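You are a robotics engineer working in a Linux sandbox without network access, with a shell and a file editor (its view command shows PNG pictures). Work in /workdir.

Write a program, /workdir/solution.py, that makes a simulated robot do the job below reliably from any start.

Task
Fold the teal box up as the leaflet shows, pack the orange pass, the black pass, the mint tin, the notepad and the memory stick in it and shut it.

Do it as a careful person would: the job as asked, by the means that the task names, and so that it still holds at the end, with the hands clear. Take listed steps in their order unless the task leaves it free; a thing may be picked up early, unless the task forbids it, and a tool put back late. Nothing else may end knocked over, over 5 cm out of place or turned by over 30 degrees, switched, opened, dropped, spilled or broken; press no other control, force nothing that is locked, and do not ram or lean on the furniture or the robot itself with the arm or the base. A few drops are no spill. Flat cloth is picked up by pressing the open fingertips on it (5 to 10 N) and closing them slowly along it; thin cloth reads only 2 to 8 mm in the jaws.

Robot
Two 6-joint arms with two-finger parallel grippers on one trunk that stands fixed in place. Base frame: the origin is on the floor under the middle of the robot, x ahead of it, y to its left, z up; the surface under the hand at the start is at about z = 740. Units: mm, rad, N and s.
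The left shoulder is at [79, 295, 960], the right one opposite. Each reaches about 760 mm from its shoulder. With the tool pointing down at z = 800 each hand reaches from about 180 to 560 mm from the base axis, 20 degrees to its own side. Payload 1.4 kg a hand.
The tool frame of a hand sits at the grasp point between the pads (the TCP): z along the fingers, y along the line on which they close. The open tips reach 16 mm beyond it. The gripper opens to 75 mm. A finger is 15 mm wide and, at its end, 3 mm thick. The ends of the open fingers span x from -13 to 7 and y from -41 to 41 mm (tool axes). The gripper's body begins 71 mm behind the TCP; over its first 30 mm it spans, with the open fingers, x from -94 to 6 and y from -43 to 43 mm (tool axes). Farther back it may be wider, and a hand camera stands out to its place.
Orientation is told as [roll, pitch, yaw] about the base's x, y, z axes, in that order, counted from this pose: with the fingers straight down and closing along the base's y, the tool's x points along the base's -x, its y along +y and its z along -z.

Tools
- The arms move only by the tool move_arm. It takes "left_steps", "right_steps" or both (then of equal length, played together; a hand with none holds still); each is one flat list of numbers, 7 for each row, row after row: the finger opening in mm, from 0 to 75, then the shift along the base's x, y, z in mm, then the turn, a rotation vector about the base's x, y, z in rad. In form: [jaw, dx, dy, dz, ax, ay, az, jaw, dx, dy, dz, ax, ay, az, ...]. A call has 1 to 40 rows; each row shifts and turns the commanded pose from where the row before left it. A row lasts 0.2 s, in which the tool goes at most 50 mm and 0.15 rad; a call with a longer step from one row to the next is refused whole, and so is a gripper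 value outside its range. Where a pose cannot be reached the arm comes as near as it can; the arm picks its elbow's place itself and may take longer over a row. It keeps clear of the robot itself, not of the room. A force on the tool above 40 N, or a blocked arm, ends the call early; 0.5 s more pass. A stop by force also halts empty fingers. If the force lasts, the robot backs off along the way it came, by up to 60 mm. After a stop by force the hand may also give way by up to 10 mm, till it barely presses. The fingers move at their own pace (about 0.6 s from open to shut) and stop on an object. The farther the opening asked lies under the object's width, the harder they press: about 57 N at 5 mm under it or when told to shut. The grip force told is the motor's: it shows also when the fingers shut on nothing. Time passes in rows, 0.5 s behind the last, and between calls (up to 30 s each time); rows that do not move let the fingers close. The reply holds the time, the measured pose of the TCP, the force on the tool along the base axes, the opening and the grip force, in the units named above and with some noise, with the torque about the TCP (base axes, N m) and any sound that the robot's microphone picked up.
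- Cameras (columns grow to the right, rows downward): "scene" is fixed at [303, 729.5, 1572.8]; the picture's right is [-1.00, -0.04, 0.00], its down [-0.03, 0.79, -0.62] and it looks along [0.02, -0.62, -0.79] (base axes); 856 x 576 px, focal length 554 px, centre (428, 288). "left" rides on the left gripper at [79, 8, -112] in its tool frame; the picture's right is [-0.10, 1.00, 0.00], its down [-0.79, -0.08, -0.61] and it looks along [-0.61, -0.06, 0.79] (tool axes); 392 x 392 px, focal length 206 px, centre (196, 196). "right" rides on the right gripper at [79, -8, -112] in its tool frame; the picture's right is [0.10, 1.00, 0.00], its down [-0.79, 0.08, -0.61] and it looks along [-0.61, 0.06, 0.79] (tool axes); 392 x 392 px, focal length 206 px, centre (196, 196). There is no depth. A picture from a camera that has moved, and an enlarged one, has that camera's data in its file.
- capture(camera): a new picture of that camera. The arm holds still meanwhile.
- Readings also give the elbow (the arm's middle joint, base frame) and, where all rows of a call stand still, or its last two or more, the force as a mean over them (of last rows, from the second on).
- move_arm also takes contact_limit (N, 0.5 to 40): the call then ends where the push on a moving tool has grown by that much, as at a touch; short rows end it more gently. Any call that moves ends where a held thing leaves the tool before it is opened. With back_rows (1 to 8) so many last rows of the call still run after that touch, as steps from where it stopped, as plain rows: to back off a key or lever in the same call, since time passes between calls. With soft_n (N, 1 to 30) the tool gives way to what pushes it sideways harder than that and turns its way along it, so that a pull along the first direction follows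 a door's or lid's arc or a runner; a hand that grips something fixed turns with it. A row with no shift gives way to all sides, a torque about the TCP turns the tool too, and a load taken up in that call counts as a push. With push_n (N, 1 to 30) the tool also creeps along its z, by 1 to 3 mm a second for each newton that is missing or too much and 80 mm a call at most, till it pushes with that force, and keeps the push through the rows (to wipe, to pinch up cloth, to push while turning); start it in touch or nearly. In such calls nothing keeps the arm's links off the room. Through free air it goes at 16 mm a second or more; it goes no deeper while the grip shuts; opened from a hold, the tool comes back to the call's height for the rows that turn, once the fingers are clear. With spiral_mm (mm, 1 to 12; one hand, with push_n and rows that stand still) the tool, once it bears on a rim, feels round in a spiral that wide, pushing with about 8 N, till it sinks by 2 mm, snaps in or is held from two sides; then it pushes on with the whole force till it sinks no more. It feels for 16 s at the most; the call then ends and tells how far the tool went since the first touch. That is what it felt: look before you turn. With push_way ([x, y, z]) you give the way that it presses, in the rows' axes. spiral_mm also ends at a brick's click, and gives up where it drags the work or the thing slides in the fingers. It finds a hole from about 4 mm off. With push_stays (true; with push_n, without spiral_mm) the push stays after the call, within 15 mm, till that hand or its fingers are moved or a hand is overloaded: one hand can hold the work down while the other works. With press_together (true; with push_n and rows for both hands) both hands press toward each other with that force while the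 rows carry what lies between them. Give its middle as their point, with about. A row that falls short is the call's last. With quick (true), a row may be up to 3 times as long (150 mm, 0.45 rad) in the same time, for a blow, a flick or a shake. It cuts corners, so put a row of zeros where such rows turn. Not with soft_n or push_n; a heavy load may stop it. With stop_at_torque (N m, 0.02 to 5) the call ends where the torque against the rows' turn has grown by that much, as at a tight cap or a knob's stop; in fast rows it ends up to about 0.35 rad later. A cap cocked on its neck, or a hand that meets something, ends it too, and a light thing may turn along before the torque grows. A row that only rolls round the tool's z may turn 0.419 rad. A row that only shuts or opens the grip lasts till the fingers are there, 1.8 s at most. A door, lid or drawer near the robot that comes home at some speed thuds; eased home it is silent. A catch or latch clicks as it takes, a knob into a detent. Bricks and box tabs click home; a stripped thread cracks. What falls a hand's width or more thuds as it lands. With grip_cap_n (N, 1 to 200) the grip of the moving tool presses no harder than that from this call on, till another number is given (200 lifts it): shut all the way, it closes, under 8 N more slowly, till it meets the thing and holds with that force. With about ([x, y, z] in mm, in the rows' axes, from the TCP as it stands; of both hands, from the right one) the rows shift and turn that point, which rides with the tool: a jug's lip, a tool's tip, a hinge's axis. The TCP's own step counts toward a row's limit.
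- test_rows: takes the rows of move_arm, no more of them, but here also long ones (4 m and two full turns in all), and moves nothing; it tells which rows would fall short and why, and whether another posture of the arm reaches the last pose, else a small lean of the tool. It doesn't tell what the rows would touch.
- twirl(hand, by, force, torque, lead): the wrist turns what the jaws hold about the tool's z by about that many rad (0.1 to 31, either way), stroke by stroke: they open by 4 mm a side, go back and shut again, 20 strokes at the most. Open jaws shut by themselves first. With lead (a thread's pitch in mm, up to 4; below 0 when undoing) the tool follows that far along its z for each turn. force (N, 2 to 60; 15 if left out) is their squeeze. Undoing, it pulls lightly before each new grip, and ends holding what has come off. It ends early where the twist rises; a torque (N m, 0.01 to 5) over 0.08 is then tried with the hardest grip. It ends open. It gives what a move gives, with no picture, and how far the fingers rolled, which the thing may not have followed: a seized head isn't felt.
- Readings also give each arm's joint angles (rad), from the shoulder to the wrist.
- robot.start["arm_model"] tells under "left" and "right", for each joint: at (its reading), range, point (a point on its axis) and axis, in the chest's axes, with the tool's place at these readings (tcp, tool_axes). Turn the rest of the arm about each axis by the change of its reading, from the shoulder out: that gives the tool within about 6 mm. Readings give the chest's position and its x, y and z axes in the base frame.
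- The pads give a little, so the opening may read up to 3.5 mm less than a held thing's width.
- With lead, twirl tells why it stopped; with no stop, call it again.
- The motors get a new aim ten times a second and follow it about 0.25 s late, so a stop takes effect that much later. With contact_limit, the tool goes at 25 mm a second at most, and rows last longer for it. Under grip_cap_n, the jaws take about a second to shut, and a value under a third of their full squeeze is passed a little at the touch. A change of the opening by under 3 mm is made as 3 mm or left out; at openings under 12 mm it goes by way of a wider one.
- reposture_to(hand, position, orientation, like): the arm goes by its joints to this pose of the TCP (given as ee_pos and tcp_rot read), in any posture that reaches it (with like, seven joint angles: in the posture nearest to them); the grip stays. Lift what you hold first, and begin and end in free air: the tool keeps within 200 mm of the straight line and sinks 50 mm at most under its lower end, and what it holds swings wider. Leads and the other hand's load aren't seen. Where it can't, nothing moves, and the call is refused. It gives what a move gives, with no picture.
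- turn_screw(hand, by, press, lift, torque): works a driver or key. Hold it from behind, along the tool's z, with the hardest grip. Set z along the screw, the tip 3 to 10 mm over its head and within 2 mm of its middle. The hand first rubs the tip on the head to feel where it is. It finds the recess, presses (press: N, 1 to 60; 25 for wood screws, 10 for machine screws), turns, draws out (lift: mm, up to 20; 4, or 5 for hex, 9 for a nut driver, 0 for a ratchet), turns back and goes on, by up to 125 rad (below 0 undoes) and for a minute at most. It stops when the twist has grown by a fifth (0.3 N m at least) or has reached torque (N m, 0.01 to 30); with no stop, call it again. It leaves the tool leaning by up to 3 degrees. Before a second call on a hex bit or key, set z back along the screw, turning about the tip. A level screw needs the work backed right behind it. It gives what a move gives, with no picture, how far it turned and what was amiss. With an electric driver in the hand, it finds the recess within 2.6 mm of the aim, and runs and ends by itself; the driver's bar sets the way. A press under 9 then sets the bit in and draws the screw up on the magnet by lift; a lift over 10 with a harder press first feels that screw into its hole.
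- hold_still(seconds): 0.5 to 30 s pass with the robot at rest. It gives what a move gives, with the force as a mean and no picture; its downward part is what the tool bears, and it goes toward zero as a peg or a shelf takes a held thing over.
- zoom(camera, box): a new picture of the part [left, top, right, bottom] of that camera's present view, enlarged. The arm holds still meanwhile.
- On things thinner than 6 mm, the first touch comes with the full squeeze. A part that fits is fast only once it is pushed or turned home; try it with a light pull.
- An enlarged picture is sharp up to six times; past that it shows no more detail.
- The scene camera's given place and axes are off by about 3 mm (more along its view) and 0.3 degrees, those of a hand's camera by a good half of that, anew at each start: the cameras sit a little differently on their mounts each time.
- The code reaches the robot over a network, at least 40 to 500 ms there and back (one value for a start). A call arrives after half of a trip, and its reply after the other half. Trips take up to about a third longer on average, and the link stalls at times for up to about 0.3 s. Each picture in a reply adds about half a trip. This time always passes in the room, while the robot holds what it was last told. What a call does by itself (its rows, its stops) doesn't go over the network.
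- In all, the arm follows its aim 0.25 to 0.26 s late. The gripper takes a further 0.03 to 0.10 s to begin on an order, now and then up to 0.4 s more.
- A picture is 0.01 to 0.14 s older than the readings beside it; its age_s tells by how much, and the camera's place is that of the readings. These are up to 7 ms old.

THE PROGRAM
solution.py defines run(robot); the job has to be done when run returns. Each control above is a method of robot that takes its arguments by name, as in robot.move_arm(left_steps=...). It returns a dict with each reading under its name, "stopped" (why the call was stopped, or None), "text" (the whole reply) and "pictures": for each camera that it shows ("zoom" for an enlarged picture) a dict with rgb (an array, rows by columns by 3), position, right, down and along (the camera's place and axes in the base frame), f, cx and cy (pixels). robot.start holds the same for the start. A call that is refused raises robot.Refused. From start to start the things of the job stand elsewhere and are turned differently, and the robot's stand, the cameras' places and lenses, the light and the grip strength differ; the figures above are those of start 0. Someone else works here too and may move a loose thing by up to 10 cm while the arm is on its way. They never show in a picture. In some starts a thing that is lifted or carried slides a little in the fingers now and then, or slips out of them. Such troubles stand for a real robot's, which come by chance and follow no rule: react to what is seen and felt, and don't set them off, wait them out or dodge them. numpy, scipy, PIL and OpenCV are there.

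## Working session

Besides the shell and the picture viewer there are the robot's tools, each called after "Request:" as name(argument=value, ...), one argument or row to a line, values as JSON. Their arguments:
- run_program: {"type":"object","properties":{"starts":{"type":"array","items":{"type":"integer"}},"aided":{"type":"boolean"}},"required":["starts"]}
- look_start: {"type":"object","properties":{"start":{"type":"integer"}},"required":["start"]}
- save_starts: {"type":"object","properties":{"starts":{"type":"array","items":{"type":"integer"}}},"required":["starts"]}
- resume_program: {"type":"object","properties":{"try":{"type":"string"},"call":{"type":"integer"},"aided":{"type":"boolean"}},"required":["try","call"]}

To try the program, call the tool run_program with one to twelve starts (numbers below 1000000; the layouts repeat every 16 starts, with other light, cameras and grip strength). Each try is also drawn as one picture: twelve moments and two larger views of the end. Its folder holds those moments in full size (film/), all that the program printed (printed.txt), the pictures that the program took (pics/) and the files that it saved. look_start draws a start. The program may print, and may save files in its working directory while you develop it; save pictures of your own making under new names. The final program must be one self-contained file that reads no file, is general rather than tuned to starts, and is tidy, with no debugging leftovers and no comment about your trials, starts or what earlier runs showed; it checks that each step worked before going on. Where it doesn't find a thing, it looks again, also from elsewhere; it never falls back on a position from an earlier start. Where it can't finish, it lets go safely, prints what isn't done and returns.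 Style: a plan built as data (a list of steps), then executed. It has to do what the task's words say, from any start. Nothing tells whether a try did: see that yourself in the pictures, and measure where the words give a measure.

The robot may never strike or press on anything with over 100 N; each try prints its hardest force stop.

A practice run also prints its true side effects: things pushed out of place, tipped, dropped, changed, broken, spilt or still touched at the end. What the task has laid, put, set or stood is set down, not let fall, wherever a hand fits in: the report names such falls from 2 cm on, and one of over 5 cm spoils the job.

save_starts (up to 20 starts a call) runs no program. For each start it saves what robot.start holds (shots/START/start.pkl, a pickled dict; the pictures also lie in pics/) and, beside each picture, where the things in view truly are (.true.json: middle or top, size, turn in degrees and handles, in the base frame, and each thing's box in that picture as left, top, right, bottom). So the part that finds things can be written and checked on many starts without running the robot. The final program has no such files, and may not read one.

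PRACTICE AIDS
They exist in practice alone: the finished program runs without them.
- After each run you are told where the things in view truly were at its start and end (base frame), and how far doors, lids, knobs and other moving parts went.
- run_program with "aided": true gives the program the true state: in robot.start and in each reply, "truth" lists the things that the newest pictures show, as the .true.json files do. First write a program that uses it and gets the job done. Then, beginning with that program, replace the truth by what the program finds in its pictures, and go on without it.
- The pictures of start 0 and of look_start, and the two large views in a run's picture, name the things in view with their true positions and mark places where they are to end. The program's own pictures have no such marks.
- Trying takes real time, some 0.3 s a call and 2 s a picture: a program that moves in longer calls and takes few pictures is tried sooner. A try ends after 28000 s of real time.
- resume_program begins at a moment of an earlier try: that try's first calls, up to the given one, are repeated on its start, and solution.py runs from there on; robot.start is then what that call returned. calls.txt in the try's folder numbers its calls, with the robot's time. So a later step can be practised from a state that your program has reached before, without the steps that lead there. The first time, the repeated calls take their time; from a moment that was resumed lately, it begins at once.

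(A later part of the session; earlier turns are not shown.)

```bash
cd /workdir; diff dev_091/ways.py dev/ways.py; awk '/^class Shut/,/^PACKING/' dev_091/work.py; cat dev/arms.py
```

```text
124,125c124,125
< def lid_point(box, r, along, back, lid, down):
<     """The point at which the closed fingers hold the lid in a state, their tips some way under its end."""
---
> def lid_point(box, r, along, back, lid, down, jaw):
>     """The point at which the leading finger holds the lid in a state, its tip some way under the lid's end."""
127c127
<     plate = state.poses["lid"]
---
>     plate, rear = state.poses["lid"], state.frame[:3, 1]
130c130
<         tip, way = put(plate, (LENGTH["lid"], along, 0)) - down * UP, state.frame[:3, 1]
---
>         tip, way = put(plate, (LENGTH["lid"], along, 0)) - down * UP, rear
133c133,135
<     return Point(touching(state, "lid", r, tip, way), normal, 10, state, normal)
---
>     opened = pose(jaw / 2 * r[:, 1] * np.sign(r[:, 1] @ rear))
>     push = normal * (1 + jaw / 35) if lid < 60 else -4 * UP
>     return Point(opened @ touching(state, "lid", r, tip, way), push, 10 if lid < 60 else 2.5, state, -UP, jaw)
class Shut(Step):
    """One hand pushes the back wall up and the lid over; the other holds the front wall, then tucks the flap in behind it."""
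    result = dict.fromkeys(("back wall", "lid", "lid flap", "left lid wing", "right lid wing", "left back ear", "right back ear"), 91)
    ranges = {("back wall", "lid"): (0, 184), "back wall": (0, 92), "lid": (-10, 94)}
    names = ("back wall", "lid")

    def ways(self, box, room):
        crease, front, strokes, holds = box.creases["back wall"], box.creases["front wall"], [], []
        # the back wall's angle, the lid's, and how far from the lid's end the fingertips are
        now = box.angles["back wall"], box.angles["lid"]
        stiff = [(30, 0, 26), (50, 7, 32), (70, 10, 38), (88, 12, 42), (90, 28, 46), (90, 43, 52)]
        stiff = [(*now, np.interp(sum(now), (10, 100), (22, 42)))] + [step for step in stiff if step[0] + step[1] > sum(now) + 10]
        limp = [(*now, 145), (max(now[0], 70), now[1], 145), (92, 58, 145), (91, 58, 110)]
        steps, behind, palm = (stiff, 50, []) if now[1] < 12 else (limp, 130, ["palm"])
        for how in grid((-90, 90), (32, 40), (-18, 0, 18), (-40, 0, 40)):
            yaw, lean, tilt, along = how
            r = leaning(crease, yaw, -lean, tilt)
            swing = [lid_point(box, r, along, *step) for step in steps + [(90, 57, 60)]]
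            shut = [lid_point(box, r, along, 90, lid, 60)._replace(pace=3) for lid in (64, 67, 72, 76, 81, 86, 91)]
            first, far = (swing[0].clear(back * crease[:3, 0]) for back in (20, behind))
            strokes.append(Stroke(0, list(self.result)[:5] + palm, abs(tilt) / 100 + (lean - 32) / 100 + abs(along) / 500, how,
                                  come=[far.hover(115), far, first], swing=swing, shut=shut))
        for how in grid((-90, 90), (-18, 0, 18), (-45, 0, 45)):
            yaw, tilt, along = how
            r = leaning(front, yaw, -47, tilt)
            press = Point(tiptoe(put(front, (-3.6, along, 55.5)), r), -15 * UP, 8, box)
            tuck = [Point(at(put(front, (out, along, height)), r), -force * front[:3, 0], pace, box) for out, height, force, pace in
                    ((16, 70, 0, 10), (24, 104, 0, 10), (5, 102, 0, 6), (-16.5, 87, 3.5, 6), (-15, 73, 3, 3), (-13.5, 63, 3, 3),
                     (-12, 61, 2, 2.5), (8, 66.5, 0, 4), (58, 98, 0, 15))]
            holds.append(Stroke(0, (*FRONT, "left front ear", "right front ear"), abs(tilt) / 100 + abs(along) / 500, how,
                                come=[press.hover(100)], tuck=tuck, press=[press]))
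        return Ways(strokes), Ways(holds)

    def do(self, job):
        work, hold = job.take_hold(self)
        hands = job.hands
        hands.follow(work.hand, work.swing)
        say("  swing", lstate(), hands.lag(work.hand).round())
        tucked = hands.lag(work.hand)[2] > -18 and self.tuck(job, work, hold)
        hands.follow(hold.hand, hold.tuck[7:])
        if tucked:
            hands.follow(work.hand, work.shut[5:] + [work.shut[-1]._replace(push=-10 * UP)] * 2)
            job.body.wait(12)
            say("  91", lstate(), hands.lag(work.hand).round())
            hands.relax(work.hand, work.shut[-1].lifting())
        hands.relax(work.hand, [point.clear(FREE) for point in (work.come + work.swing)[::-1]])
        self.check(job, self.result if tucked else {"back wall": 35, "lid": 30})

    def tuck(self, job, work, hold):
        """Brings the lid down while a finger pushes the flap in, the farther the longer it stands on the wall. Tells if it went in."""
        hands, arm = job.hands, job.hands.arm[work.hand]
        job.room.box = job.room.box.folded({"back wall": 90, "lid": 57})
        job.eyes.see({"lid": (48, 66)}, visits=0)
        plate, late = job.room.box.poses["lid"], np.radians(np.clip(56.5 - job.room.box.angles["lid"], -3, 3))
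        work.shut = [point.placed(pose(113 * late * plate[:3, 2])) for point in work.shut]
        hands.follow(hold.hand, [hold.press[0].clear(3 * UP)] + hold.tuck[:2])
        for lid, flap in zip(work.shut, hold.tuck[2:7]):
            hands.together({work.hand: [lid], hold.hand: [flap]})
            if hands.lag(work.hand)[2] < -1 and lid.box.angles["lid"] < 74:
                arm.trim[2] = max(arm.trim[2] + hands.lag(work.hand)[2] - 1, -12)
                hands.follow(work.hand, [lid])
            say("  tuck", lstate(), hands.lag(work.hand).round(), hands.lag(hold.hand).round())
        for more in (4, 8, 12, 16):
            if hands.lag(work.hand)[2] < -6:
                hands.follow(hold.hand, [flap.placed(pose(more * unit(flap.push)))] * 2)
                say("  more", lstate(), hands.lag(work.hand).round(), hands.lag(hold.hand).round())
        return hands.lag(work.hand)[2] > -8


PACKING = [

# ---------------------------------------------------------------- arms

class Arm:
    """One arm: what it was told, what it reads, and how it truly stands for a reading."""

    MASSES = (1.2, 0.9, 0.45, 0.4, 0.6)
    STIFFNESS = vec(80, 80, 80, 15, 15, 15)
    FRICTION = np.radians([0.17, 0.42, 0.42, 0.27, 0.25, 0.28])
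    SAG = np.radians([0, 0.07, 0.04, 0.43, 0.7, 0.05])
    PLAY_LOADED = np.radians([0, 0, 0, 0.12, 0.06, 0.06])
    PLAY_MOVED = np.radians([-0.12, -0.02, -0.02, -0.01, -0.05, -0.04])
    # joint zeros, shift and lean of the shoulder, shift and turn of the camera, more sag in joints 2 to 4
    USUAL = np.r_[np.zeros(10), -0.017, np.zeros(10)]
    SPREAD = np.r_[0.012, 0.015, 0.015, 0.05, 0.035, 0.04, 14, 9, 2.5, 0.003, 0.006, 0.004,
                   1.2, 1.5, 2.0, 0.002, 0.002, 0.002, 0.0004, 0.001, 0.002]

    def __init__(self, hand, start):
        self.hand = hand
        self.side = 1 if hand == "left" else -1
        self.chain = Chain(start["arm_model"][hand])
        self.errors = self.USUAL.copy()
        self.q = self.chain.at
        self.way = np.zeros(6)
        self.note(start)
        self.told, self.jaw = self.read, 75.0
        self.push, self.contact, self.aim = FREE, TIP, None
        self.goal = self.now()
        self.trim = np.zeros(6)

    def note(self, reply):
        q = np.array(reply[self.hand + "_joint angles"])[Chain.USED]
        self.way = np.where(np.abs(q - self.q) > 0.006, np.sign(q - self.q), self.way)
        self.q, self.read = q, reading(reply, self.hand)
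        self.width, self.squeeze = reply[self.hand + "_grip_width"], reply[self.hand + "_grip_force"]
        self.felt = vec(*reply[self.hand + "_contact_force"])

    def adrift(self):
        """Whether the robot has dropped the commanded pose, as it may do unannounced when something slips in the jaws."""
        off = gap(self.told, self.read)[:3]
        unfelt = self.felt @ off < 0.08 * off @ off and (2 * self.felt + self.push) @ self.push >= 0
        return unfelt and np.linalg.norm(off) > (45 if self.push.any() else 18)

    def load(self, q):
        """The torque of the arm's own weight on each joint."""
        t, p, axes = self.chain.forward(q)
        centres = np.array([*(p[1:4] + p[2:5]) / 2, p[5], put(t, (-40, 0, -90))])
        weights = np.outer(self.MASSES, (0, 0, -0.0098))
        return np.r_[0, [axes[j] @ np.cross(centres[j - 1:] - p[j], weights[j - 1:]).sum(0) for j in range(1, 6)]]

    def effort(self, q, push):
        """The torque that each joint needs for a push of the fingertips."""
        t, p, axes = self.chain.forward(q)
        return dot(np.cross(axes, (t[..., :3, :3] @ self.contact + t[..., :3, 3])[..., None, :] - p), push[..., None, :]) / 1000

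    def bent(self, q, load, way, errors):
        """The tool's true pose at these joint readings."""
        q = q + errors[:6] + (self.SAG + np.r_[0, errors[18:21], 0, 0]) * load
        q = q + self.PLAY_LOADED * np.tanh(load / 0.05) + self.PLAY_MOVED * way
        foot = self.chain.points[0]
        return pose(foot + errors[6:9], rot(errors[9:12])) @ pose(-foot) @ self.chain.forward(q)[0]

    def stance(self):
        """All that is needed to tell the present true pose under any errors."""
        return self.q, self.load(self.q) - self.effort(self.q, self.push), self.way, inv(self.chain.forward(self.q)[0]) @ self.read

    def now(self):
        q, load, way, rest = self.stance()
        return self.bent(q, load, way, self.errors) @ rest

    def camera(self, stance, mount, errors):
        q, load, way, rest = stance
        return self.bent(q, load, way, errors) @ rest @ pose(errors[12:15], rot(errors[15:18])) @ mount

    def order(self, goal, push, aim):
        """The pose to command for a true pose and a push. An aim is the joint angles meant and the way they last went."""
        q, way = aim
        told = self.chain.forward(q)[0]
        for _ in range(3):
            told = moved(told, gap(self.bent(q, self.load(q) - self.effort(q, push), way, self.errors), goal))
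            q, miss = self.chain.solve(told, q)
            if miss > 10:
                break
        way = np.clip(way + (q - aim[0]) / 0.002, -1, 1)
        if miss < 1:
            told = self.chain.forward(q + self.effort(q, push) / self.STIFFNESS + self.FRICTION * way)[0]
        return told, (q, way)

    def state(self):
        return self.told, self.goal, self.push, self.jaw

    def plan(self, points):
        """The states after each row of a move through these points."""
        states = [self.state()]
        self.aim = self.aim or (self.q, self.way)
        for point in points:
            _, last, before, jaw = states[-1]
            self.contact = point.contact if point.push.any() else self.contact
            jaw = jaw if point.jaw is None else float(np.clip(point.jaw, 0, 75))
            steps = between(last, point.pose, point.pace, 0.14, np.linalg.norm(point.push - before) / min(point.pace / 2, 4))
            for k, goal in enumerate(steps):
                push = before + (point.push - before) * (k + 1) / len(steps)
                order, self.aim = self.order(moved(goal, self.trim), push, self.aim)
                states += [(step, goal, push, jaw) for step in between(states[-1][0], order, 48, 0.148)]
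        return states[1:]


def between(a, b, mm, rad, least=1):
    """Evenly spaced poses after a, up to b."""
    d = gap(a, b)
    n = int(max(1, np.ceil(least), np.ceil(np.linalg.norm(d[:3]) / mm), np.ceil(np.linalg.norm(d[3:]) / rad)))
    return [moved(a, d * (k + 1) / n) for k in range(n)]


class Point(NamedTuple):
    """A pose of a hand, its push there, its pace toward it (mm a row), the box then, the way that matters, the jaws,
    and the point of the tool that pushes."""
    pose: np.ndarray
    push: np.ndarray = FREE
    pace: float = 15.0
    box: object = None
    way: np.ndarray = FREE
    jaw: float = None
    contact: np.ndarray = TIP

    def placed(self, move):
        return self._replace(pose=move @ self.pose, push=move[:3, :3] @ self.push, way=move[:3, :3] @ self.way)

    def clear(self, shift, pace=15.0):
        return self._replace(pose=pose(shift) @ self.pose, push=FREE, pace=pace)

    def hover(self, height=72.0):
        return self.clear(UP * max(TABLE + height - put(self.pose, TIP)[2], 10), 25.0)

    def landing(self):
        return [self.clear(9 * UP), self.clear(FREE, 3), self]

    def lifting(self):
        return [self.clear(FREE, 8), self.clear(9 * UP)]


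class Body:
    """Moves both arms through true poses and takes pictures."""

    def __init__(self, robot):
        self.robot = robot
        self.arm = {hand: Arm(hand, robot.start) for hand in HANDS}
        self.reply = robot.start
        self.heard = ""
        self.scene = np.eye(4)

    def move(self, paths, **options):
        """Takes each hand through its list of points. Returns why it was stopped, or None."""
        plans = {hand: self.arm[hand].plan(path) for hand, path in paths.items()}
        doubts = 1
        while any(plans.values()):
            count = min(max(map(len, plans.values())), 40)
            chunks = {hand: ([self.arm[hand].state()] + plan)[:count + 1] for hand, plan in plans.items()}
            chunks = {hand: (chunk + chunk[-1:] * count)[:count + 1] for hand, chunk in chunks.items()}
            before = {hand: [arm.state()] * (count + 1) for hand, arm in self.arm.items()}
            self.take(self.robot.move_arm(**options, **{
                hand + "_steps": [round(float(x), 5) for a, b in zip(chunk, chunk[1:]) for x in (b[3], *gap(a[0], b[0]))]
                for hand, chunk in chunks.items()}))
            stopped, text = self.reply["stopped"], self.reply["text"]
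            row = re.search(r"row (\d+)", stopped or "")
            row = int(row[1]) if row else count
            for hand, chunk in (before | chunks).items():
                short = re.search(hand + r" hand out of reach.*?row (\d+)", text)
                arm = self.arm[hand]
                arm.told, arm.goal, arm.push, arm.jaw = chunk[min(int(short[1]) - 1 if short else row, row, count)]
            adrift = doubts and not stopped and "out of reach" not in text and any(arm.adrift() for arm in self.arm.values())
            if adrift or "left the tool" in (stopped or ""):
                say("ADRIFT" if adrift else "LEFT", row, count)
                doubts = 0
                for hand, arm in self.arm.items():
                    wanted = arm.state()
                    self.anchor(hand)
                    plans[hand] = [(step, *wanted[1:]) for step in between(arm.told, wanted[0], 10, 0.1)] + plans.get(hand, [])[row:]
            elif stopped or "out of reach" in text:
                say("STOP", stopped, [l[:5]+l[l.find("can:")+4:] for l in text.split("\n") if "out of reach" in l])
                for arm in self.arm.values() if stopped else ():
                    arm.told, arm.goal, arm.trim, arm.push, arm.aim = arm.read, arm.now(), np.zeros(6), FREE, None
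                return stopped or "out of reach"
            else:
                plans = {hand: plan[count:] for hand, plan in plans.items()}
        return None

    def take(self, reply):
        self.reply = reply
        self.heard += " ".join(line for line in reply["text"].split("\n") if "sound" in line or "heard" in line)
        for arm in self.arm.values():
            arm.note(reply)

    def wait(self, seconds):
        self.take(self.robot.hold_still(seconds=seconds))

    def anchor(self, hand):
        """Makes sure of the commanded pose, by giving it outright."""
        arm = self.arm[hand]
        told = arm.read
        with contextlib.suppress(self.robot.Refused):
            self.take(self.robot.reposture_to(hand=hand, position=told[:3, 3].tolist(), like=self.reply[hand + "_joint angles"],
                                              orientation=Rotation.from_matrix(told[:3, :3] @ DOWN).as_euler("xyz").tolist()))
        arm.told, arm.goal, arm.push, arm.aim = told, arm.now(), FREE, None

    def look(self, camera, box=None):
        """A picture with its camera's true pose."""
        reply = self.robot.capture(camera=camera) if box is None else self.robot.zoom(camera=camera, box=box)
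        view = View(reply["pictures"][camera if box is None else "zoom"])
        if camera == "scene":
            view.pose = self.scene @ view.pose
        else:
            arm = self.arm[camera]
            view.stance, view.mount = arm.stance(), inv(arm.read) @ view.pose
            view.pose = arm.camera(view.stance, view.mount, arm.errors)
        return view


def tool(yaw, lean=0.0, toward=0.0):
    """The tool turned by yaw from straight down, its fingers then swung by lean toward a compass direction (degrees)."""
    yaw, lean, toward = np.radians([yaw, lean, toward])
    return rot(lean * vec(np.sin(toward), -np.cos(toward), 0)) @ rot((0, 0, yaw)) @ DOWN


def at(point, r, tip=(0, 0, 16)):
    """The tool's pose that puts a point of the tool at a point of the room."""
    return pose(np.asarray(point, float) - r @ np.asarray(tip, float), r)
```

```bash
cd /workdir; ls runs | tail -40; for d in runs/089_* runs/091_*; do echo "== $d"; awk '/STEP 36/,0' $d/log.txt | grep -E "swing|tuck|more|  91|settle" | head -14 | cut -c1-150; done
```

```text
084_start53
084_start54
084_start55
084_start57
084_start58
084_start60
084_start62
085_start48
086_start48
087_start48
088_start48
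089_start56
089_start59
089_start61
089_start63
089_start64
089_start65
089_start66
089_start68
089_start70
089_start74
089_start76
089_start78
091_start103
091_start109
091_start116
091_start61
091_start67
091_start69
091_start71
091_start72
091_start73
091_start75
091_start77
091_start79
092_start109
093_start109
094_start109
095_start109
096_start109
== runs/089_start56
[764]  settle [0.89] l(-90, 32, 0, 40) r(90, 0, 0) 
[773]   swing [385.0, -50.0] t0 Lid57 Lw90 Fl78 T90 [-1.  3. -4.]
[778]   tuck [385.0, -50.0] t0 Lid63 Lw90 Fl78 T90 [-0.  2. -2.] [1. 0. 1.]
[779]   tuck [385.0, -50.0] t0 Lid66 Lw90 Fl111 T90 [-0.  1. -2.] [ 2. -3. -0.]
[780]   tuck [385.0, -50.0] t0 Lid74 Lw90 Fl108 T90 [-1. -1. -2.] [ 1. -2.  1.]
[781]   tuck [385.0, -49.0] t0 Lid78 Lw90 Fl105 T90 [-1. -1. -1.] [ 1. -1.  1.]
[782]   tuck [385.0, -47.0] t0 Lid83 Lw90 Fl99 T90 [-1. -1.  0.] [ 2. -2.  2.]
[785]   91 [385.0, -47.0] t0 Lid94 Lw90 Fl86 T90 [ 0. -1.  3.]
== runs/089_start59
[712]  settle [1.0] l(-90, 32, 0, 0) r(90, 0, 0) 
[721]   swing [394.0, -48.0] t0 Lid58 Lw90 Rw93 Fl79 T90 [ 1.  2. -0.]
[726]   tuck [394.0, -48.0] t0 Lid64 Lw90 Rw93 Fl79 T90 [2. 1. 4.] [ 1. -1. -0.]
[727]   tuck [394.0, -48.0] t0 Lid70 Lw90 Rw93 Fl108 T90 [ 2. -0.  4.] [ 1. -3. -2.]
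[728]   tuck [394.0, -47.0] t0 Lid76 Lw90 Rw93 Fl107 T90 [ 2. -2.  3.] [ 3. -3. -0.]
[729]   tuck [394.0, -46.0] t0 Lid79 Lw90 Rw93 Fl105 T90 [ 2. -2.  2.] [ 1. -3. -1.]
[730]   tuck [394.0, -45.0] t0 Lid84 Lw90 Rw93 Fl99 T90 [ 2. -2.  3.] [ 3. -2.  2.]
[733]   91 [394.0, -45.0] t0 B88 Lid94 Lw90 Rw93 Fl86 T90 [2. 0. 4.]
[739]  settle [-1.0] 
== runs/089_start61
== runs/089_start63
[811]  settle [1.0] l(-90, 32, 0, 0) r(90, 0, 0) 
[820]   swing [394.0, -48.0] t0 Lid56 Lw91 Rw92 Fl77 T85 [ 0.  3. -4.]
[825]   tuck [394.0, -48.0] t0 Lid62 Lw91 Rw92 Fl77 T85 [ 0.  1. -3.] [2. 2. 3.]
[826]   tuck [394.0, -48.0] t0 Lid63 Lw91 Rw92 Fl111 T85 [ 1. -0. -6.] [ 3. -2.  2.]
[827]   tuck [394.0, -48.0] t0 Lid67 Lw91 Rw92 Fl109 T85 [ 1.  0. -8.] [ 3. -1.  3.]
[828]   tuck [394.0, -48.0] t0 Lid71 Lw91 Rw92 Fl109 T85 [ 1.  1. -7.] [ 4. -3.  4.]
[829]   tuck [394.0, -48.0] t0 Lid74 Lw91 Rw92 Fl104 T85 [  1.   0. -12.] [3. 1. 8.]
[830]   more [394.0, -48.0] t0 Lid74 Lw91 Rw92 Fl108 T85 [  1.   0. -12.] [2. 2. 8.]
[831]   more [394.0, -48.0] t0 Lid74 Lw91 Rw92 Fl113 T85 [  1.   0. -12.] [2. 2. 7.]
[832]   more [394.0, -48.0] t0 Lid74 Lw91 Rw92 Fl119 T85 [  1.   0. -12.] [2. 1. 7.]
[833]   more [394.0, -48.0] t0 Lid74 Lw91 Rw92 Fl125 T85 [  1.   0. -12.] [3. 0. 6.]
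[839]  settle [1.0] l(-90, 32, 0, 0) r(90, 0, 0) 
[847]   swing [396.0, -54.0] t0 Lid59 Lw91 Rw92 Fl76 T85 [ 2. -2.  2.]
[852]   tuck [396.0, -54.0] t0 Lid64 Lw91 Rw92 Fl76 T85 [ 0. -0.  0.] [2. 1. 0.]
== runs/089_start64
[871]  settle [1.0] l(-90, 32, 0, 0) r(90, 0, 0) 
[880]   swing [365.0, -62.0] t0 B90 Lid56 Lw90 Rw93 Fl78 T90 [-2.  3. -5.]
[885]   tuck [365.0, -62.0] t0 B90 Lid63 Lw90 Rw93 Fl78 T90 [-1.  2. -3.] [ 3. -3.  1.]
[886]   tuck [365.0, -62.0] t0 B89 Lid67 Lw90 Rw93 Fl114 T90 [-2.  1. -2.] [ 3. -4.  0.]
[887]   tuck [365.0, -62.0] t0 B87 Lid75 Lw90 Rw93 Fl111 T90 [-2. -1. -2.] [ 3. -4.  1.]
[888]   tuck [364.0, -61.0] t0 B87 Lid79 Lw90 Rw93 Fl109 T90 [-1. -1. -1.] [ 3. -4.  1.]
[889]   tuck [364.0, -58.0] t0 B87 Lid84 Lw90 Rw93 Fl100 T90 [-1. -3.  1.] [ 4. -3.  2.]
[892]   91 [364.0, -57.0] t0 Lid93 Lw90 Rw93 Fl87 T90 [ 0. -0.  1.]
== runs/089_start65
[856]  settle [0.82] l(-90, 32, -18, 0) r(90, 0, 0) 
[865]   swing [376.0, -37.0] t0 Lid58 Lw90 Rw92 Fl78 T91 [ 0.  3. -0.]
[870]   tuck [376.0, -37.0] t0 Lid63 Lw90 Rw92 Fl78 T90 [-0.  1.  2.] [-3. -0.  2.]
[871]   tuck [376.0, -37.0] t0 Lid66 Lw90 Rw92 Fl112 T90 [-0.  1.  1.] [-1. -2.  1.]
[872]   tuck [376.0, -37.0] t0 Lid73 Lw90 Rw92 Fl109 T90 [-1. -0.  2.] [ 1. -2.  4.]
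[873]   tuck [376.0, -37.0] t0 Lid78 Lw90 Rw92 Fl107 T90 [-0. -1.  2.] [ 3. -2.  4.]
[874]   tuck [376.0, -37.0] t0 Lid82 Lw90 Rw92 Fl103 T90 [-1. -1.  0.] [ 2. -1.  5.]
[877]   91 [376.0, -37.0] t0 B89 Lid93 Lw90 Fl87 T90 [-1.  1.  4.]
== runs/089_start66
[803]  settle [1.0] l(-90, 32, 0, 0) r(90, 0, 0) 
[812]   swing [407.0, -64.0] t0 B90 Lid59 Lw90 Rw92 Fl80 T88 [-1.  5. -2.]
[817]   tuck [407.0, -64.0] t0 B90 Lid63 Lw90 Rw92 Fl80 T88 [-1.  4. -1.] [1. 1. 2.]
[818]   tuck [407.0, -64.0] t0 B90 Lid66 Lw90 Rw92 Fl117 T88 [-1.  3. -3.] [ 2. -4.  2.]
[819]   tuck [407.0, -64.0] t0 B89 Lid72 Lw90 Rw92 Fl114 T88 [-1.  2. -2.] [ 3. -3.  2.]
[820]   tuck [407.0, -64.0] t0 B88 Lid78 Lw90 Rw92 Fl112 T88 [-1.  3. -1.] [ 3. -3.  2.]
[821]   tuck [407.0, -63.0] t0 Lid83 Lw90 Rw92 Fl105 T88 [-0.  2. -0.] [ 1. -1.  5.]
[824]   91 [407.0, -63.0] t0 B90 Lid92 Lw90 Rw92 Fl88 T88 [-1.  5.  1.]
== runs/089_start68
[973]  settle [0.52] l(-90, 32, -18, 40) r(90, 0, 45) 
[982]   swing [399.0, -27.0] t0 Lid59 Lw90 Rw94 Fl78 T90 [ 4. -0. -2.]
[987]   tuck [399.0, -27.0] t0 Lid63 Lw90 Rw94 Fl78 T90 [ 5. -1. -1.] [-3.  1.  2.]
[988]   tuck [400.0, -20.0] t0 Lid69 Lw90 Rw94 Fl93 T90 [ 4. -2.  1.] [-6. -2. -5.]
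[989]   tuck [401.0, -19.0] t0 Lid74 Lw90 Rw94 Fl93 T90 [ 4. -2. -0.] [-3. -3. -2.]
[990]   tuck [401.0, -19.0] t0 Lid77 Lw90 Rw94 Fl93 T90 [ 4. -3. -1.] [-1. -3. -0.]
[991]   tuck [401.0, -20.0] t0 Lid75 Lw90 Rw94 Fl95 T90 [ 3. -3. -9.] [-3. -3. -1.]
[992]   more [401.0, -19.0] t0 Lid75 Lw90 Rw94 Fl95 T90 [  3.  -2. -10.] [-5.  1.  1.]
[993]   more [402.0, -18.0] t0 Lid75 Lw90 Rw94 Fl96 T90 [  2.  -1. -10.] [-4.  1.  1.]
[994]   more [402.0, -15.0] t0 Lid79 Lw90 Rw94 Fl96 T90 [ 2. -3. -5.] [-5. -1. -0.]
[997]   91 [402.0, -15.0] t0 B88 Lid94 Lw90 Fl86 T90 [ 5. -3.  5.]
== runs/089_start70
[974]  settle [0.8] l(-90, 32, -18, 0) r(90, 0, 0) 
[983]   swing [392.0, -23.0] t0 B90 Lid56 Lw90 Rw92 Fl79 T88 [ 1.  3. -2.]
[988]   tuck [392.0, -23.0] t0 B90 Lid62 Lw90 Rw92 Fl79 T88 [ 1.  2. -1.] [ 0. -1.  0.]
[989]   tuck [392.0, -23.0] t0 B89 Lid66 Lw90 Rw92 Fl110 T88 [ 1.  1. -1.] [-1. -2. -3.]
[990]   tuck [392.0, -23.0] t0 B87 Lid74 Lw90 Rw92 Fl109 T88 [ 0. -1. -1.] [-0. -2. -2.]
[991]   tuck [392.0, -23.0] t0 B86 Lid79 Lw90 Rw92 Fl107 T88 [ 0. -1. -0.] [ 0. -1. -2.]
[992]   tuck [392.0, -22.0] t0 B87 Lid83 Lw90 Rw92 Fl98 T88 [ 0. -1.  0.] [ 3. -0.  2.]
[995]   91 [392.0, -22.0] t0 B88 Lid94 Lw90 Rw92 Fl86 T88 [1. 0. 4.]
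== runs/089_start74
[839]  settle [1.0] r(90, 32, 0, 0) l(-90, 0, 0) 
[863]   swing [352.0, 91.0] t0 B90 Lid61 Lw96 Rw91 Fl79 T91 [-0. -1.  1.]
[868]   tuck [352.0, 91.0] t0 B90 Lid66 Lw96 Rw91 Fl79 T91 [0. 0. 4.] [ 1. -1.  2.]
[869]   tuck [352.0, 91.0] t0 B89 Lid70 Lw96 Rw91 Fl110 T91 [-0.  2.  4.] [2. 3. 2.]
[870]   tuck [352.0, 91.0] t0 Lid77 Lw96 Rw91 Fl107 T91 [-0.  3.  4.] [3. 2. 2.]
[871]   tuck [352.0, 91.0] t0 Lid81 Lw96 Rw91 Fl105 T91 [0. 3. 5.] [3. 3. 2.]
[872]   tuck [351.0, 89.0] t0 Lid86 Lw96 Rw91 Fl96 T91 [1. 4. 7.] [3. 2. 5.]
[875]   91 [351.0, 89.0] t0 Lid94 Lw96 Rw91 Fl86 T91 [0. 1. 5.]
== runs/089_start76
[872]  settle [1.0] l(-90, 32, 0, 0) r(90, 0, 0) 
[881]   swing [365.0, -64.0] t0 Lid58 Lw91 Rw94 Fl80 T90 [ 1.  6. -1.]
[886]   tuck [365.0, -64.0] t0 Lid62 Lw91 Rw94 Fl80 T90 [ 1.  4. -0.] [1. 0. 0.]
[887]   tuck [365.0, -64.0] t0 Lid65 Lw91 Rw94 Fl112 T90 [ 1.  3. -0.] [ 2. -3. -2.]
[888]   tuck [365.0, -63.0] t0 Lid74 Lw91 Rw94 Fl109 T90 [1. 1. 1.] [ 3. -3. -0.]
[889]   tuck [365.0, -62.0] t0 Lid78 Lw91 Rw94 Fl106 T90 [1. 0. 1.] [ 4. -4. -0.]
[890]   tuck [365.0, -61.0] t0 Lid83 Lw91 Rw94 Fl101 T90 [ 1. -0.  2.] [ 4. -2.  1.]
[893]   91 [365.0, -61.0] t0 Lid94 Lw91 Rw94 Fl86 T90 [2. 1. 6.]
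== runs/089_start78
[831]  settle [0.73] l(-90, 32, -18, 0) r(90, 0, 45) 
[840]   swing [346.0, -31.0] t0 Lid58 Lw90 Rw95 Fl82 T90 [ 1.  3. -3.]
[845]   tuck [346.0, -31.0] t0 B90 Lid63 Lw90 Rw95 Fl82 T90 [ 0.  1. -1.] [-2. -1. -0.]
[846]   tuck [347.0, -27.0] t0 B89 Lid70 Lw90 Rw95 Fl103 T90 [0. 1. 2.] [-2. -2. -2.]
[847]   tuck [348.0, -27.0] t0 Lid75 Lw90 Rw95 Fl102 T90 [-1. -1.  1.] [-0. -3.  0.]
[848]   tuck [348.0, -27.0] t0 Lid78 Lw90 Rw95 Fl101 T90 [-1. -1.  1.] [ 1. -4. -0.]
[849]   tuck [348.0, -26.0] t0 Lid84 Lw90 Rw95 Fl96 T90 [-1. -1.  2.] [ 1. -3.  1.]
[852]   91 [348.0, -26.0] t0 Lid93 Lw90 Rw95 Fl88 T90 [-2.  1.  1.]
== runs/091_start103
[746]  settle [0.9] l(-90, 32, 0, 40) r(90, 0, 0) 
[755]   swing [371.0, -44.0] t0 Lid59 Lw91 Fl81 T92 [ 1.  4. -2.]
[760]   tuck [371.0, -44.0] t0 Lid64 Lw91 Fl81 T92 [1. 3. 1.] [ 3. -0.  2.]
[761]   tuck [371.0, -42.0] t0 Lid70 Lw91 Fl106 T92 [2. 1. 2.] [ 3. -3. -0.]
[762]   tuck [371.0, -42.0] t0 Lid76 Lw91 Fl105 T92 [ 1. -1.  2.] [ 2. -3. -1.]
[763]   tuck [371.0, -41.0] t0 Lid79 Lw91 Fl104 T92 [ 1. -1.  2.] [ 2. -4. -0.]
[764]   tuck [371.0, -40.0] t0 Lid84 Lw91 Fl99 T92 [ 1. -2.  1.] [ 2. -3. -0.]
[767]   91 [371.0, -40.0] t0 Lid93 Lw91 Fl87 T92 [1. 0. 3.]
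== runs/091_start109
[740]  settle [1.0] l(-90, 40, 0, 0) r(90, 0, 0) 
[749]   swing [394.0, -44.0] t0 B90 Lid57 Lw90 Rw94 Fl68 T91 [ 1.  3. -3.]
[755]   tuck [394.0, -44.0] t0 B90 Lid62 Lw90 Rw94 Fl68 T90 [ 2.  2. -2.] [1. 1. 1.]
[757]   tuck [394.0, -44.0] t0 B90 Lid64 Lw90 Rw94 Fl107 T90 [ 1.  2. -3.] [ 1. -1.  7.]
[759]   tuck [394.0, -45.0] t0 B90 Lid69 Lw90 Rw94 Fl105 T90 [ 1.  2. -3.] [1. 0. 7.]
[760]   tuck [394.0, -45.0] t0 B90 Lid73 Lw90 Rw94 Fl103 T90 [ 1.  2. -3.] [1. 1. 9.]
[761]   tuck [394.0, -45.0] t0 B91 Lid74 Lw90 Rw94 Fl103 T91 [  1.   2. -10.] [1. 1. 8.]
[762]   more [394.0, -45.0] t0 B90 Lid74 Lw90 Rw94 Fl104 T91 [  1.   2. -10.] [1. 3. 9.]
[763]   more [394.0, -45.0] t0 B90 Lid75 Lw90 Rw94 Fl109 T91 [ 1.  2. -8.] [ 1.  5. 11.]
[764]   more [394.0, -45.0] t0 B90 Lid75 Lw90 Rw94 Fl114 T91 [ 1.  2. -8.] [ 0.  4. 11.]
[765]   more [394.0, -45.0] t0 B90 Lid75 Lw90 Rw94 Fl119 T91 [ 1.  2. -8.] [ 0.  5. 11.]
[768]   91 [396.0, -57.0] t0 B90 Lid88 Lw90 Rw94 Fl14 T91 [-0.  9. -4.]
[779]  settle [1.0] l(-90, 32, 0, 0) r(90, 0, 0) 
[787]   swing [396.0, -57.0] t0 B84 Lid66 Lw90 Rw93 Fl34 T91 [ 3. -0.  2.]
== runs/091_start116
[828]  settle [0.69] l(-90, 32, -18, 40) r(90, 0, 0) 
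[837]   swing [417.0, -12.0] t0 Lid58 Lw91 Fl79 T90 [1. 3. 0.]
[842]   tuck [417.0, -12.0] t0 Lid63 Lw91 Fl79 T90 [1. 2. 1.] [0. 0. 1.]
[843]   tuck [418.0, -10.0] t0 Lid67 Lw91 Fl108 T90 [-0.  1.  1.] [-1. -3. -3.]
[844]   tuck [418.0, -10.0] t0 Lid75 Lw91 Fl106 T90 [-1.  1.  3.] [-0. -2. -1.]
[845]   tuck [418.0, -10.0] t0 Lid79 Lw91 Fl103 T90 [-1.  0.  3.] [ 1. -3. -1.]
[846]   tuck [418.0, -9.0] t0 Lid84 Lw91 Fl97 T90 [-1. -0.  3.] [ 2. -1. -0.]
[849]   91 [418.0, -9.0] t0 Lid94 Lw91 Fl86 T90 [-0.  1.  5.]
== runs/091_start61
[747]  settle [1.0] l(-90, 32, 0, 0) r(90, 0, 0) 
[756]   swing [371.0, -73.0] t0 Lid58 Lw90 Rw94 Fl78 T90 [0. 2. 1.]
[761]   tuck [371.0, -73.0] t0 Lid63 Lw90 Rw94 Fl78 T90 [1. 0. 3.] [ 2.  0. -0.]
[762]   tuck [371.0, -73.0] t0 Lid68 Lw90 Rw94 Fl111 T90 [ 1. -2.  5.] [ 2. -4. -2.]
[763]   tuck [371.0, -73.0] t0 Lid75 Lw90 Rw94 Fl108 T90 [ 1. -3.  5.] [ 3. -4. -0.]
[764]   tuck [371.0, -73.0] t0 Lid79 Lw90 Rw94 Fl107 T90 [ 1. -4.  4.] [ 3. -4. -2.]
[765]   tuck [371.0, -72.0] t0 Lid84 Lw90 Rw94 Fl101 T90 [ 1. -3.  5.] [ 4. -2.  3.]
[768]   91 [371.0, -72.0] t0 B88 Lid94 Lw90 Rw94 Fl86 T90 [2. 0. 5.]
== runs/091_start67
[716]  settle [1.0] l(-90, 32, 0, 0) r(90, 0, 0) 
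[725]   swing [356.0, -121.0] t0 Lid55 Lw90 Rw92 Fl81 T91 [ 3.  2. -5.]
[731]   tuck [356.0, -122.0] t0 Lid65 Lw90 Rw92 Fl81 T91 [2. 1. 2.] [ 2.  0. -0.]
[732]   tuck [356.0, -122.0] t0 Lid71 Lw90 Rw92 Fl112 T91 [ 3. -0.  3.] [ 3. -3. -1.]
[733]   tuck [356.0, -120.0] t0 Lid77 Lw90 Rw92 Fl108 T91 [ 2. -3.  3.] [ 5. -3.  2.]
[734]   tuck [356.0, -119.0] t0 Lid81 Lw90 Rw92 Fl105 T91 [ 2. -4.  3.] [ 4. -3.  1.]
[735]   tuck [356.0, -119.0] t0 Lid85 Lw90 Rw92 Fl100 T91 [ 2. -4.  3.] [ 4. -2.  3.]
[738]   91 [356.0, -119.0] t0 Lid92 Lw90 Rw92 Fl88 T91 [3. 0. 2.]
== runs/091_start69
[701]  settle [1.0] l(-90, 32, 0, 0) r(90, 0, 0) 
[710]   swing [400.0, -55.0] t0 Lid57 Lw91 Rw94 Fl80 T89 [-0.  2. -3.]
[716]   tuck [400.0, -56.0] t0 Lid64 Lw91 Rw94 Fl80 T89 [0. 2. 1.] [1. 0. 1.]
[717]   tuck [400.0, -56.0] t0 Lid68 Lw91 Rw94 Fl114 T89 [1. 1. 3.] [ 3. -3. -1.]
[718]   tuck [400.0, -56.0] t0 Lid75 Lw91 Rw94 Fl109 T89 [ 1. -1.  2.] [ 4. -3.  1.]
[719]   tuck [400.0, -55.0] t0 Lid79 Lw91 Rw94 Fl107 T89 [ 1. -2.  2.] [ 4. -3. -0.]
[720]   tuck [400.0, -54.0] t0 Lid84 Lw91 Rw94 Fl102 T89 [ 1. -2.  2.] [ 5. -1.  2.]
[723]   91 [400.0, -54.0] t0 Lid93 Lw91 Rw94 Fl87 T89 [1. 0. 3.]
== runs/091_start71
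[684]  settle [0.92] l(-90, 32, 0, 0) r(90, 0, 0) 
[693]   swing [353.0, -60.0] t0 Lid59 Lw90 Rw91 Fl69 T90 [ 1.  4. -1.]
[698]   tuck [353.0, -60.0] t0 Lid63 Lw90 Rw91 Fl71 T90 [1. 3. 0.] [2. 1. 2.]
[699]   tuck [353.0, -60.0] t0 Lid71 Lw90 Rw91 Fl102 T90 [0. 2. 0.] [ 1. -2.  1.]
[700]   tuck [354.0, -54.0] t0 Lid77 Lw90 Rw91 Fl94 T90 [ 1. -0.  3.] [ 2. -2.  2.]
[701]   tuck [354.0, -53.0] t0 Lid80 Lw90 Rw91 Fl92 T90 [ 1. -1.  3.] [ 1. -3.  0.]
[702]   tuck [354.0, -53.0] t0 Lid84 Lw90 Rw91 Fl92 T90 [ 1. -1.  1.] [ 1. -3.  0.]
[705]   91 [354.0, -53.0] t0 Lid94 Lw90 Rw91 Fl85 T90 [ 2. -0.  5.]
== runs/091_start72
[704]  settle [1.0] l(-90, 32, 0, 0) r(90, 0, 0) 
[713]   swing [358.0, -84.0] t0 Lid57 Lw91 Rw95 Fl76 T90 [-0.  3. -3.]
[718]   tuck [358.0, -84.0] t0 Lid63 Lw91 Rw95 Fl76 T90 [-0.  2. -1.] [ 1. -0.  1.]
[719]   tuck [358.0, -84.0] t0 Lid67 Lw91 Rw95 Fl113 T90 [-0.  1.  0.] [ 2. -3.  2.]
[720]   tuck [358.0, -83.0] t0 Lid76 Lw91 Rw95 Fl108 T90 [-0. -1.  1.] [ 3. -3.  3.]
[721]   tuck [358.0, -83.0] t0 Lid79 Lw91 Rw95 Fl107 T90 [-0. -1.  0.] [ 2. -3.  1.]
[722]   tuck [357.0, -81.0] t0 Lid84 Lw91 Rw95 Fl100 T90 [-0. -2.  1.] [ 2. -2.  2.]
[725]   91 [357.0, -81.0] t0 Lid94 Lw91 Rw95 Fl86 T90 [-1.  0.  2.]
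== runs/091_start73
[780]  settle [0.89] l(-90, 32, 0, 40) r(90, 0, 0) 
[789]   swing [416.0, -7.0] t0 Lid59 Lw91 Fl80 T90 [1. 4. 0.]
[794]   tuck [416.0, -7.0] t0 Lid63 Lw91 Fl80 T91 [3. 2. 3.] [2. 3. 3.]
[795]   tuck [416.0, -7.0] t0 Lid65 Lw91 Fl108 T91 [2. 0. 2.] [4. 0. 4.]
[796]   tuck [416.0, -7.0] t0 Lid73 Lw91 Fl107 T91 [ 2. -0.  3.] [2. 1. 1.]
[797]   tuck [416.0, -7.0] t0 Lid78 Lw91 Fl104 T91 [ 2. -1.  3.] [2. 0. 3.]
[798]   tuck [416.0, -5.0] t0 Lid83 Lw91 Fl99 T91 [ 2. -1.  4.] [2. 0. 3.]
[801]   91 [416.0, -6.0] t0 Lid94 Lw91 Fl86 T91 [ 3. -1.  5.]
== runs/091_start75
[655]  settle [0.82] l(-90, 32, -18, 0) r(90, 0, 0) 
[664]   swing [420.0, -8.0] t0 Lid57 Lw91 Rw94 Fl80 T90 [ 0.  3. -3.]
[669]   tuck [420.0, -8.0] t0 Lid63 Lw91 Rw94 Fl80 T90 [ 0.  2. -1.] [-0. -1.  1.]
[670]   tuck [420.0, -8.0] t0 Lid66 Lw91 Rw94 Fl112 T90 [0. 2. 0.] [ 4. -3.  1.]
[671]   tuck [420.0, -8.0] t0 Lid74 Lw91 Rw94 Fl111 T90 [ 0. -0.  1.] [ 3. -3.  1.]
[672]   tuck [420.0, -8.0] t0 Lid79 Lw91 Rw94 Fl110 T90 [ 0. -0.  1.] [ 2. -3.  1.]
[673]   tuck [420.0, -8.0] t0 Lid84 Lw91 Rw94 Fl103 T90 [ 0. -1.  1.] [ 3. -2.  4.]
[676]   91 [420.0, -7.0] t0 B88 Lid94 Lw91 Fl86 T90 [-1.  1.  2.]
== runs/091_start77
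[709]  settle [1.0] l(-90, 32, 0, 0) r(90, 0, 0) 
[718]   swing [402.0, -43.0] t0 Lid57 Lw91 Rw93 Fl77 T90 [-1.  6. -2.]
[723]   tuck [402.0, -43.0] t0 Lid63 Lw91 Rw93 Fl77 T90 [-0.  5. -0.] [ 2. -2.  0.]
[725]   tuck [402.0, -43.0] t0 Lid67 Lw91 Rw93 Fl114 T90 [-1.  3. -0.] [ 3. -4. -2.]
[726]   tuck [402.0, -42.0] t0 Lid76 Lw91 Rw93 Fl109 T90 [-0.  1.  3.] [ 4. -4.  1.]
[727]   tuck [402.0, -41.0] t0 Lid80 Lw91 Rw93 Fl106 T90 [-0.  1.  3.] [ 3. -4.  1.]
[728]   tuck [402.0, -39.0] t0 Lid85 Lw91 Rw93 Fl96 T90 [-0.  0.  4.] [ 3. -3.  2.]
[731]   91 [402.0, -38.0] t0 Lid94 Lw91 Rw93 Fl86 T90 [1. 2. 4.]
== runs/091_start79
[724]  settle [1.0] l(-90, 32, 0, 0) r(90, 0, 0) 
[733]   swing [384.0, -35.0] t0 Lid58 Lw91 Rw92 Fl80 T89 [-0.  3. -3.]
[739]   tuck [384.0, -35.0] t0 Lid63 Lw91 Rw92 Fl80 T89 [0. 3. 0.] [ 0. -1.  1.]
[740]   tuck [384.0, -35.0] t0 Lid68 Lw91 Rw92 Fl109 T89 [-0.  2.  1.] [ 1. -2. -1.]
[741]   tuck [383.0, -34.0] t0 Lid76 Lw91 Rw92 Fl106 T89 [ 0. -0.  3.] [ 1. -2.  0.]
[742]   tuck [383.0, -34.0] t0 Lid80 Lw91 Rw92 Fl105 T89 [ 0. -1.  2.] [ 1. -4.  1.]
[743]   tuck [383.0, -33.0] t0 Lid84 Lw91 Rw92 Fl100 T89 [ 0. -1.  2.] [ 2. -2.  4.]
[746]   91 [383.0, -33.0] t0 Lid94 Lw91 Rw92 Fl86 T89 [1. 0. 3.]
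```

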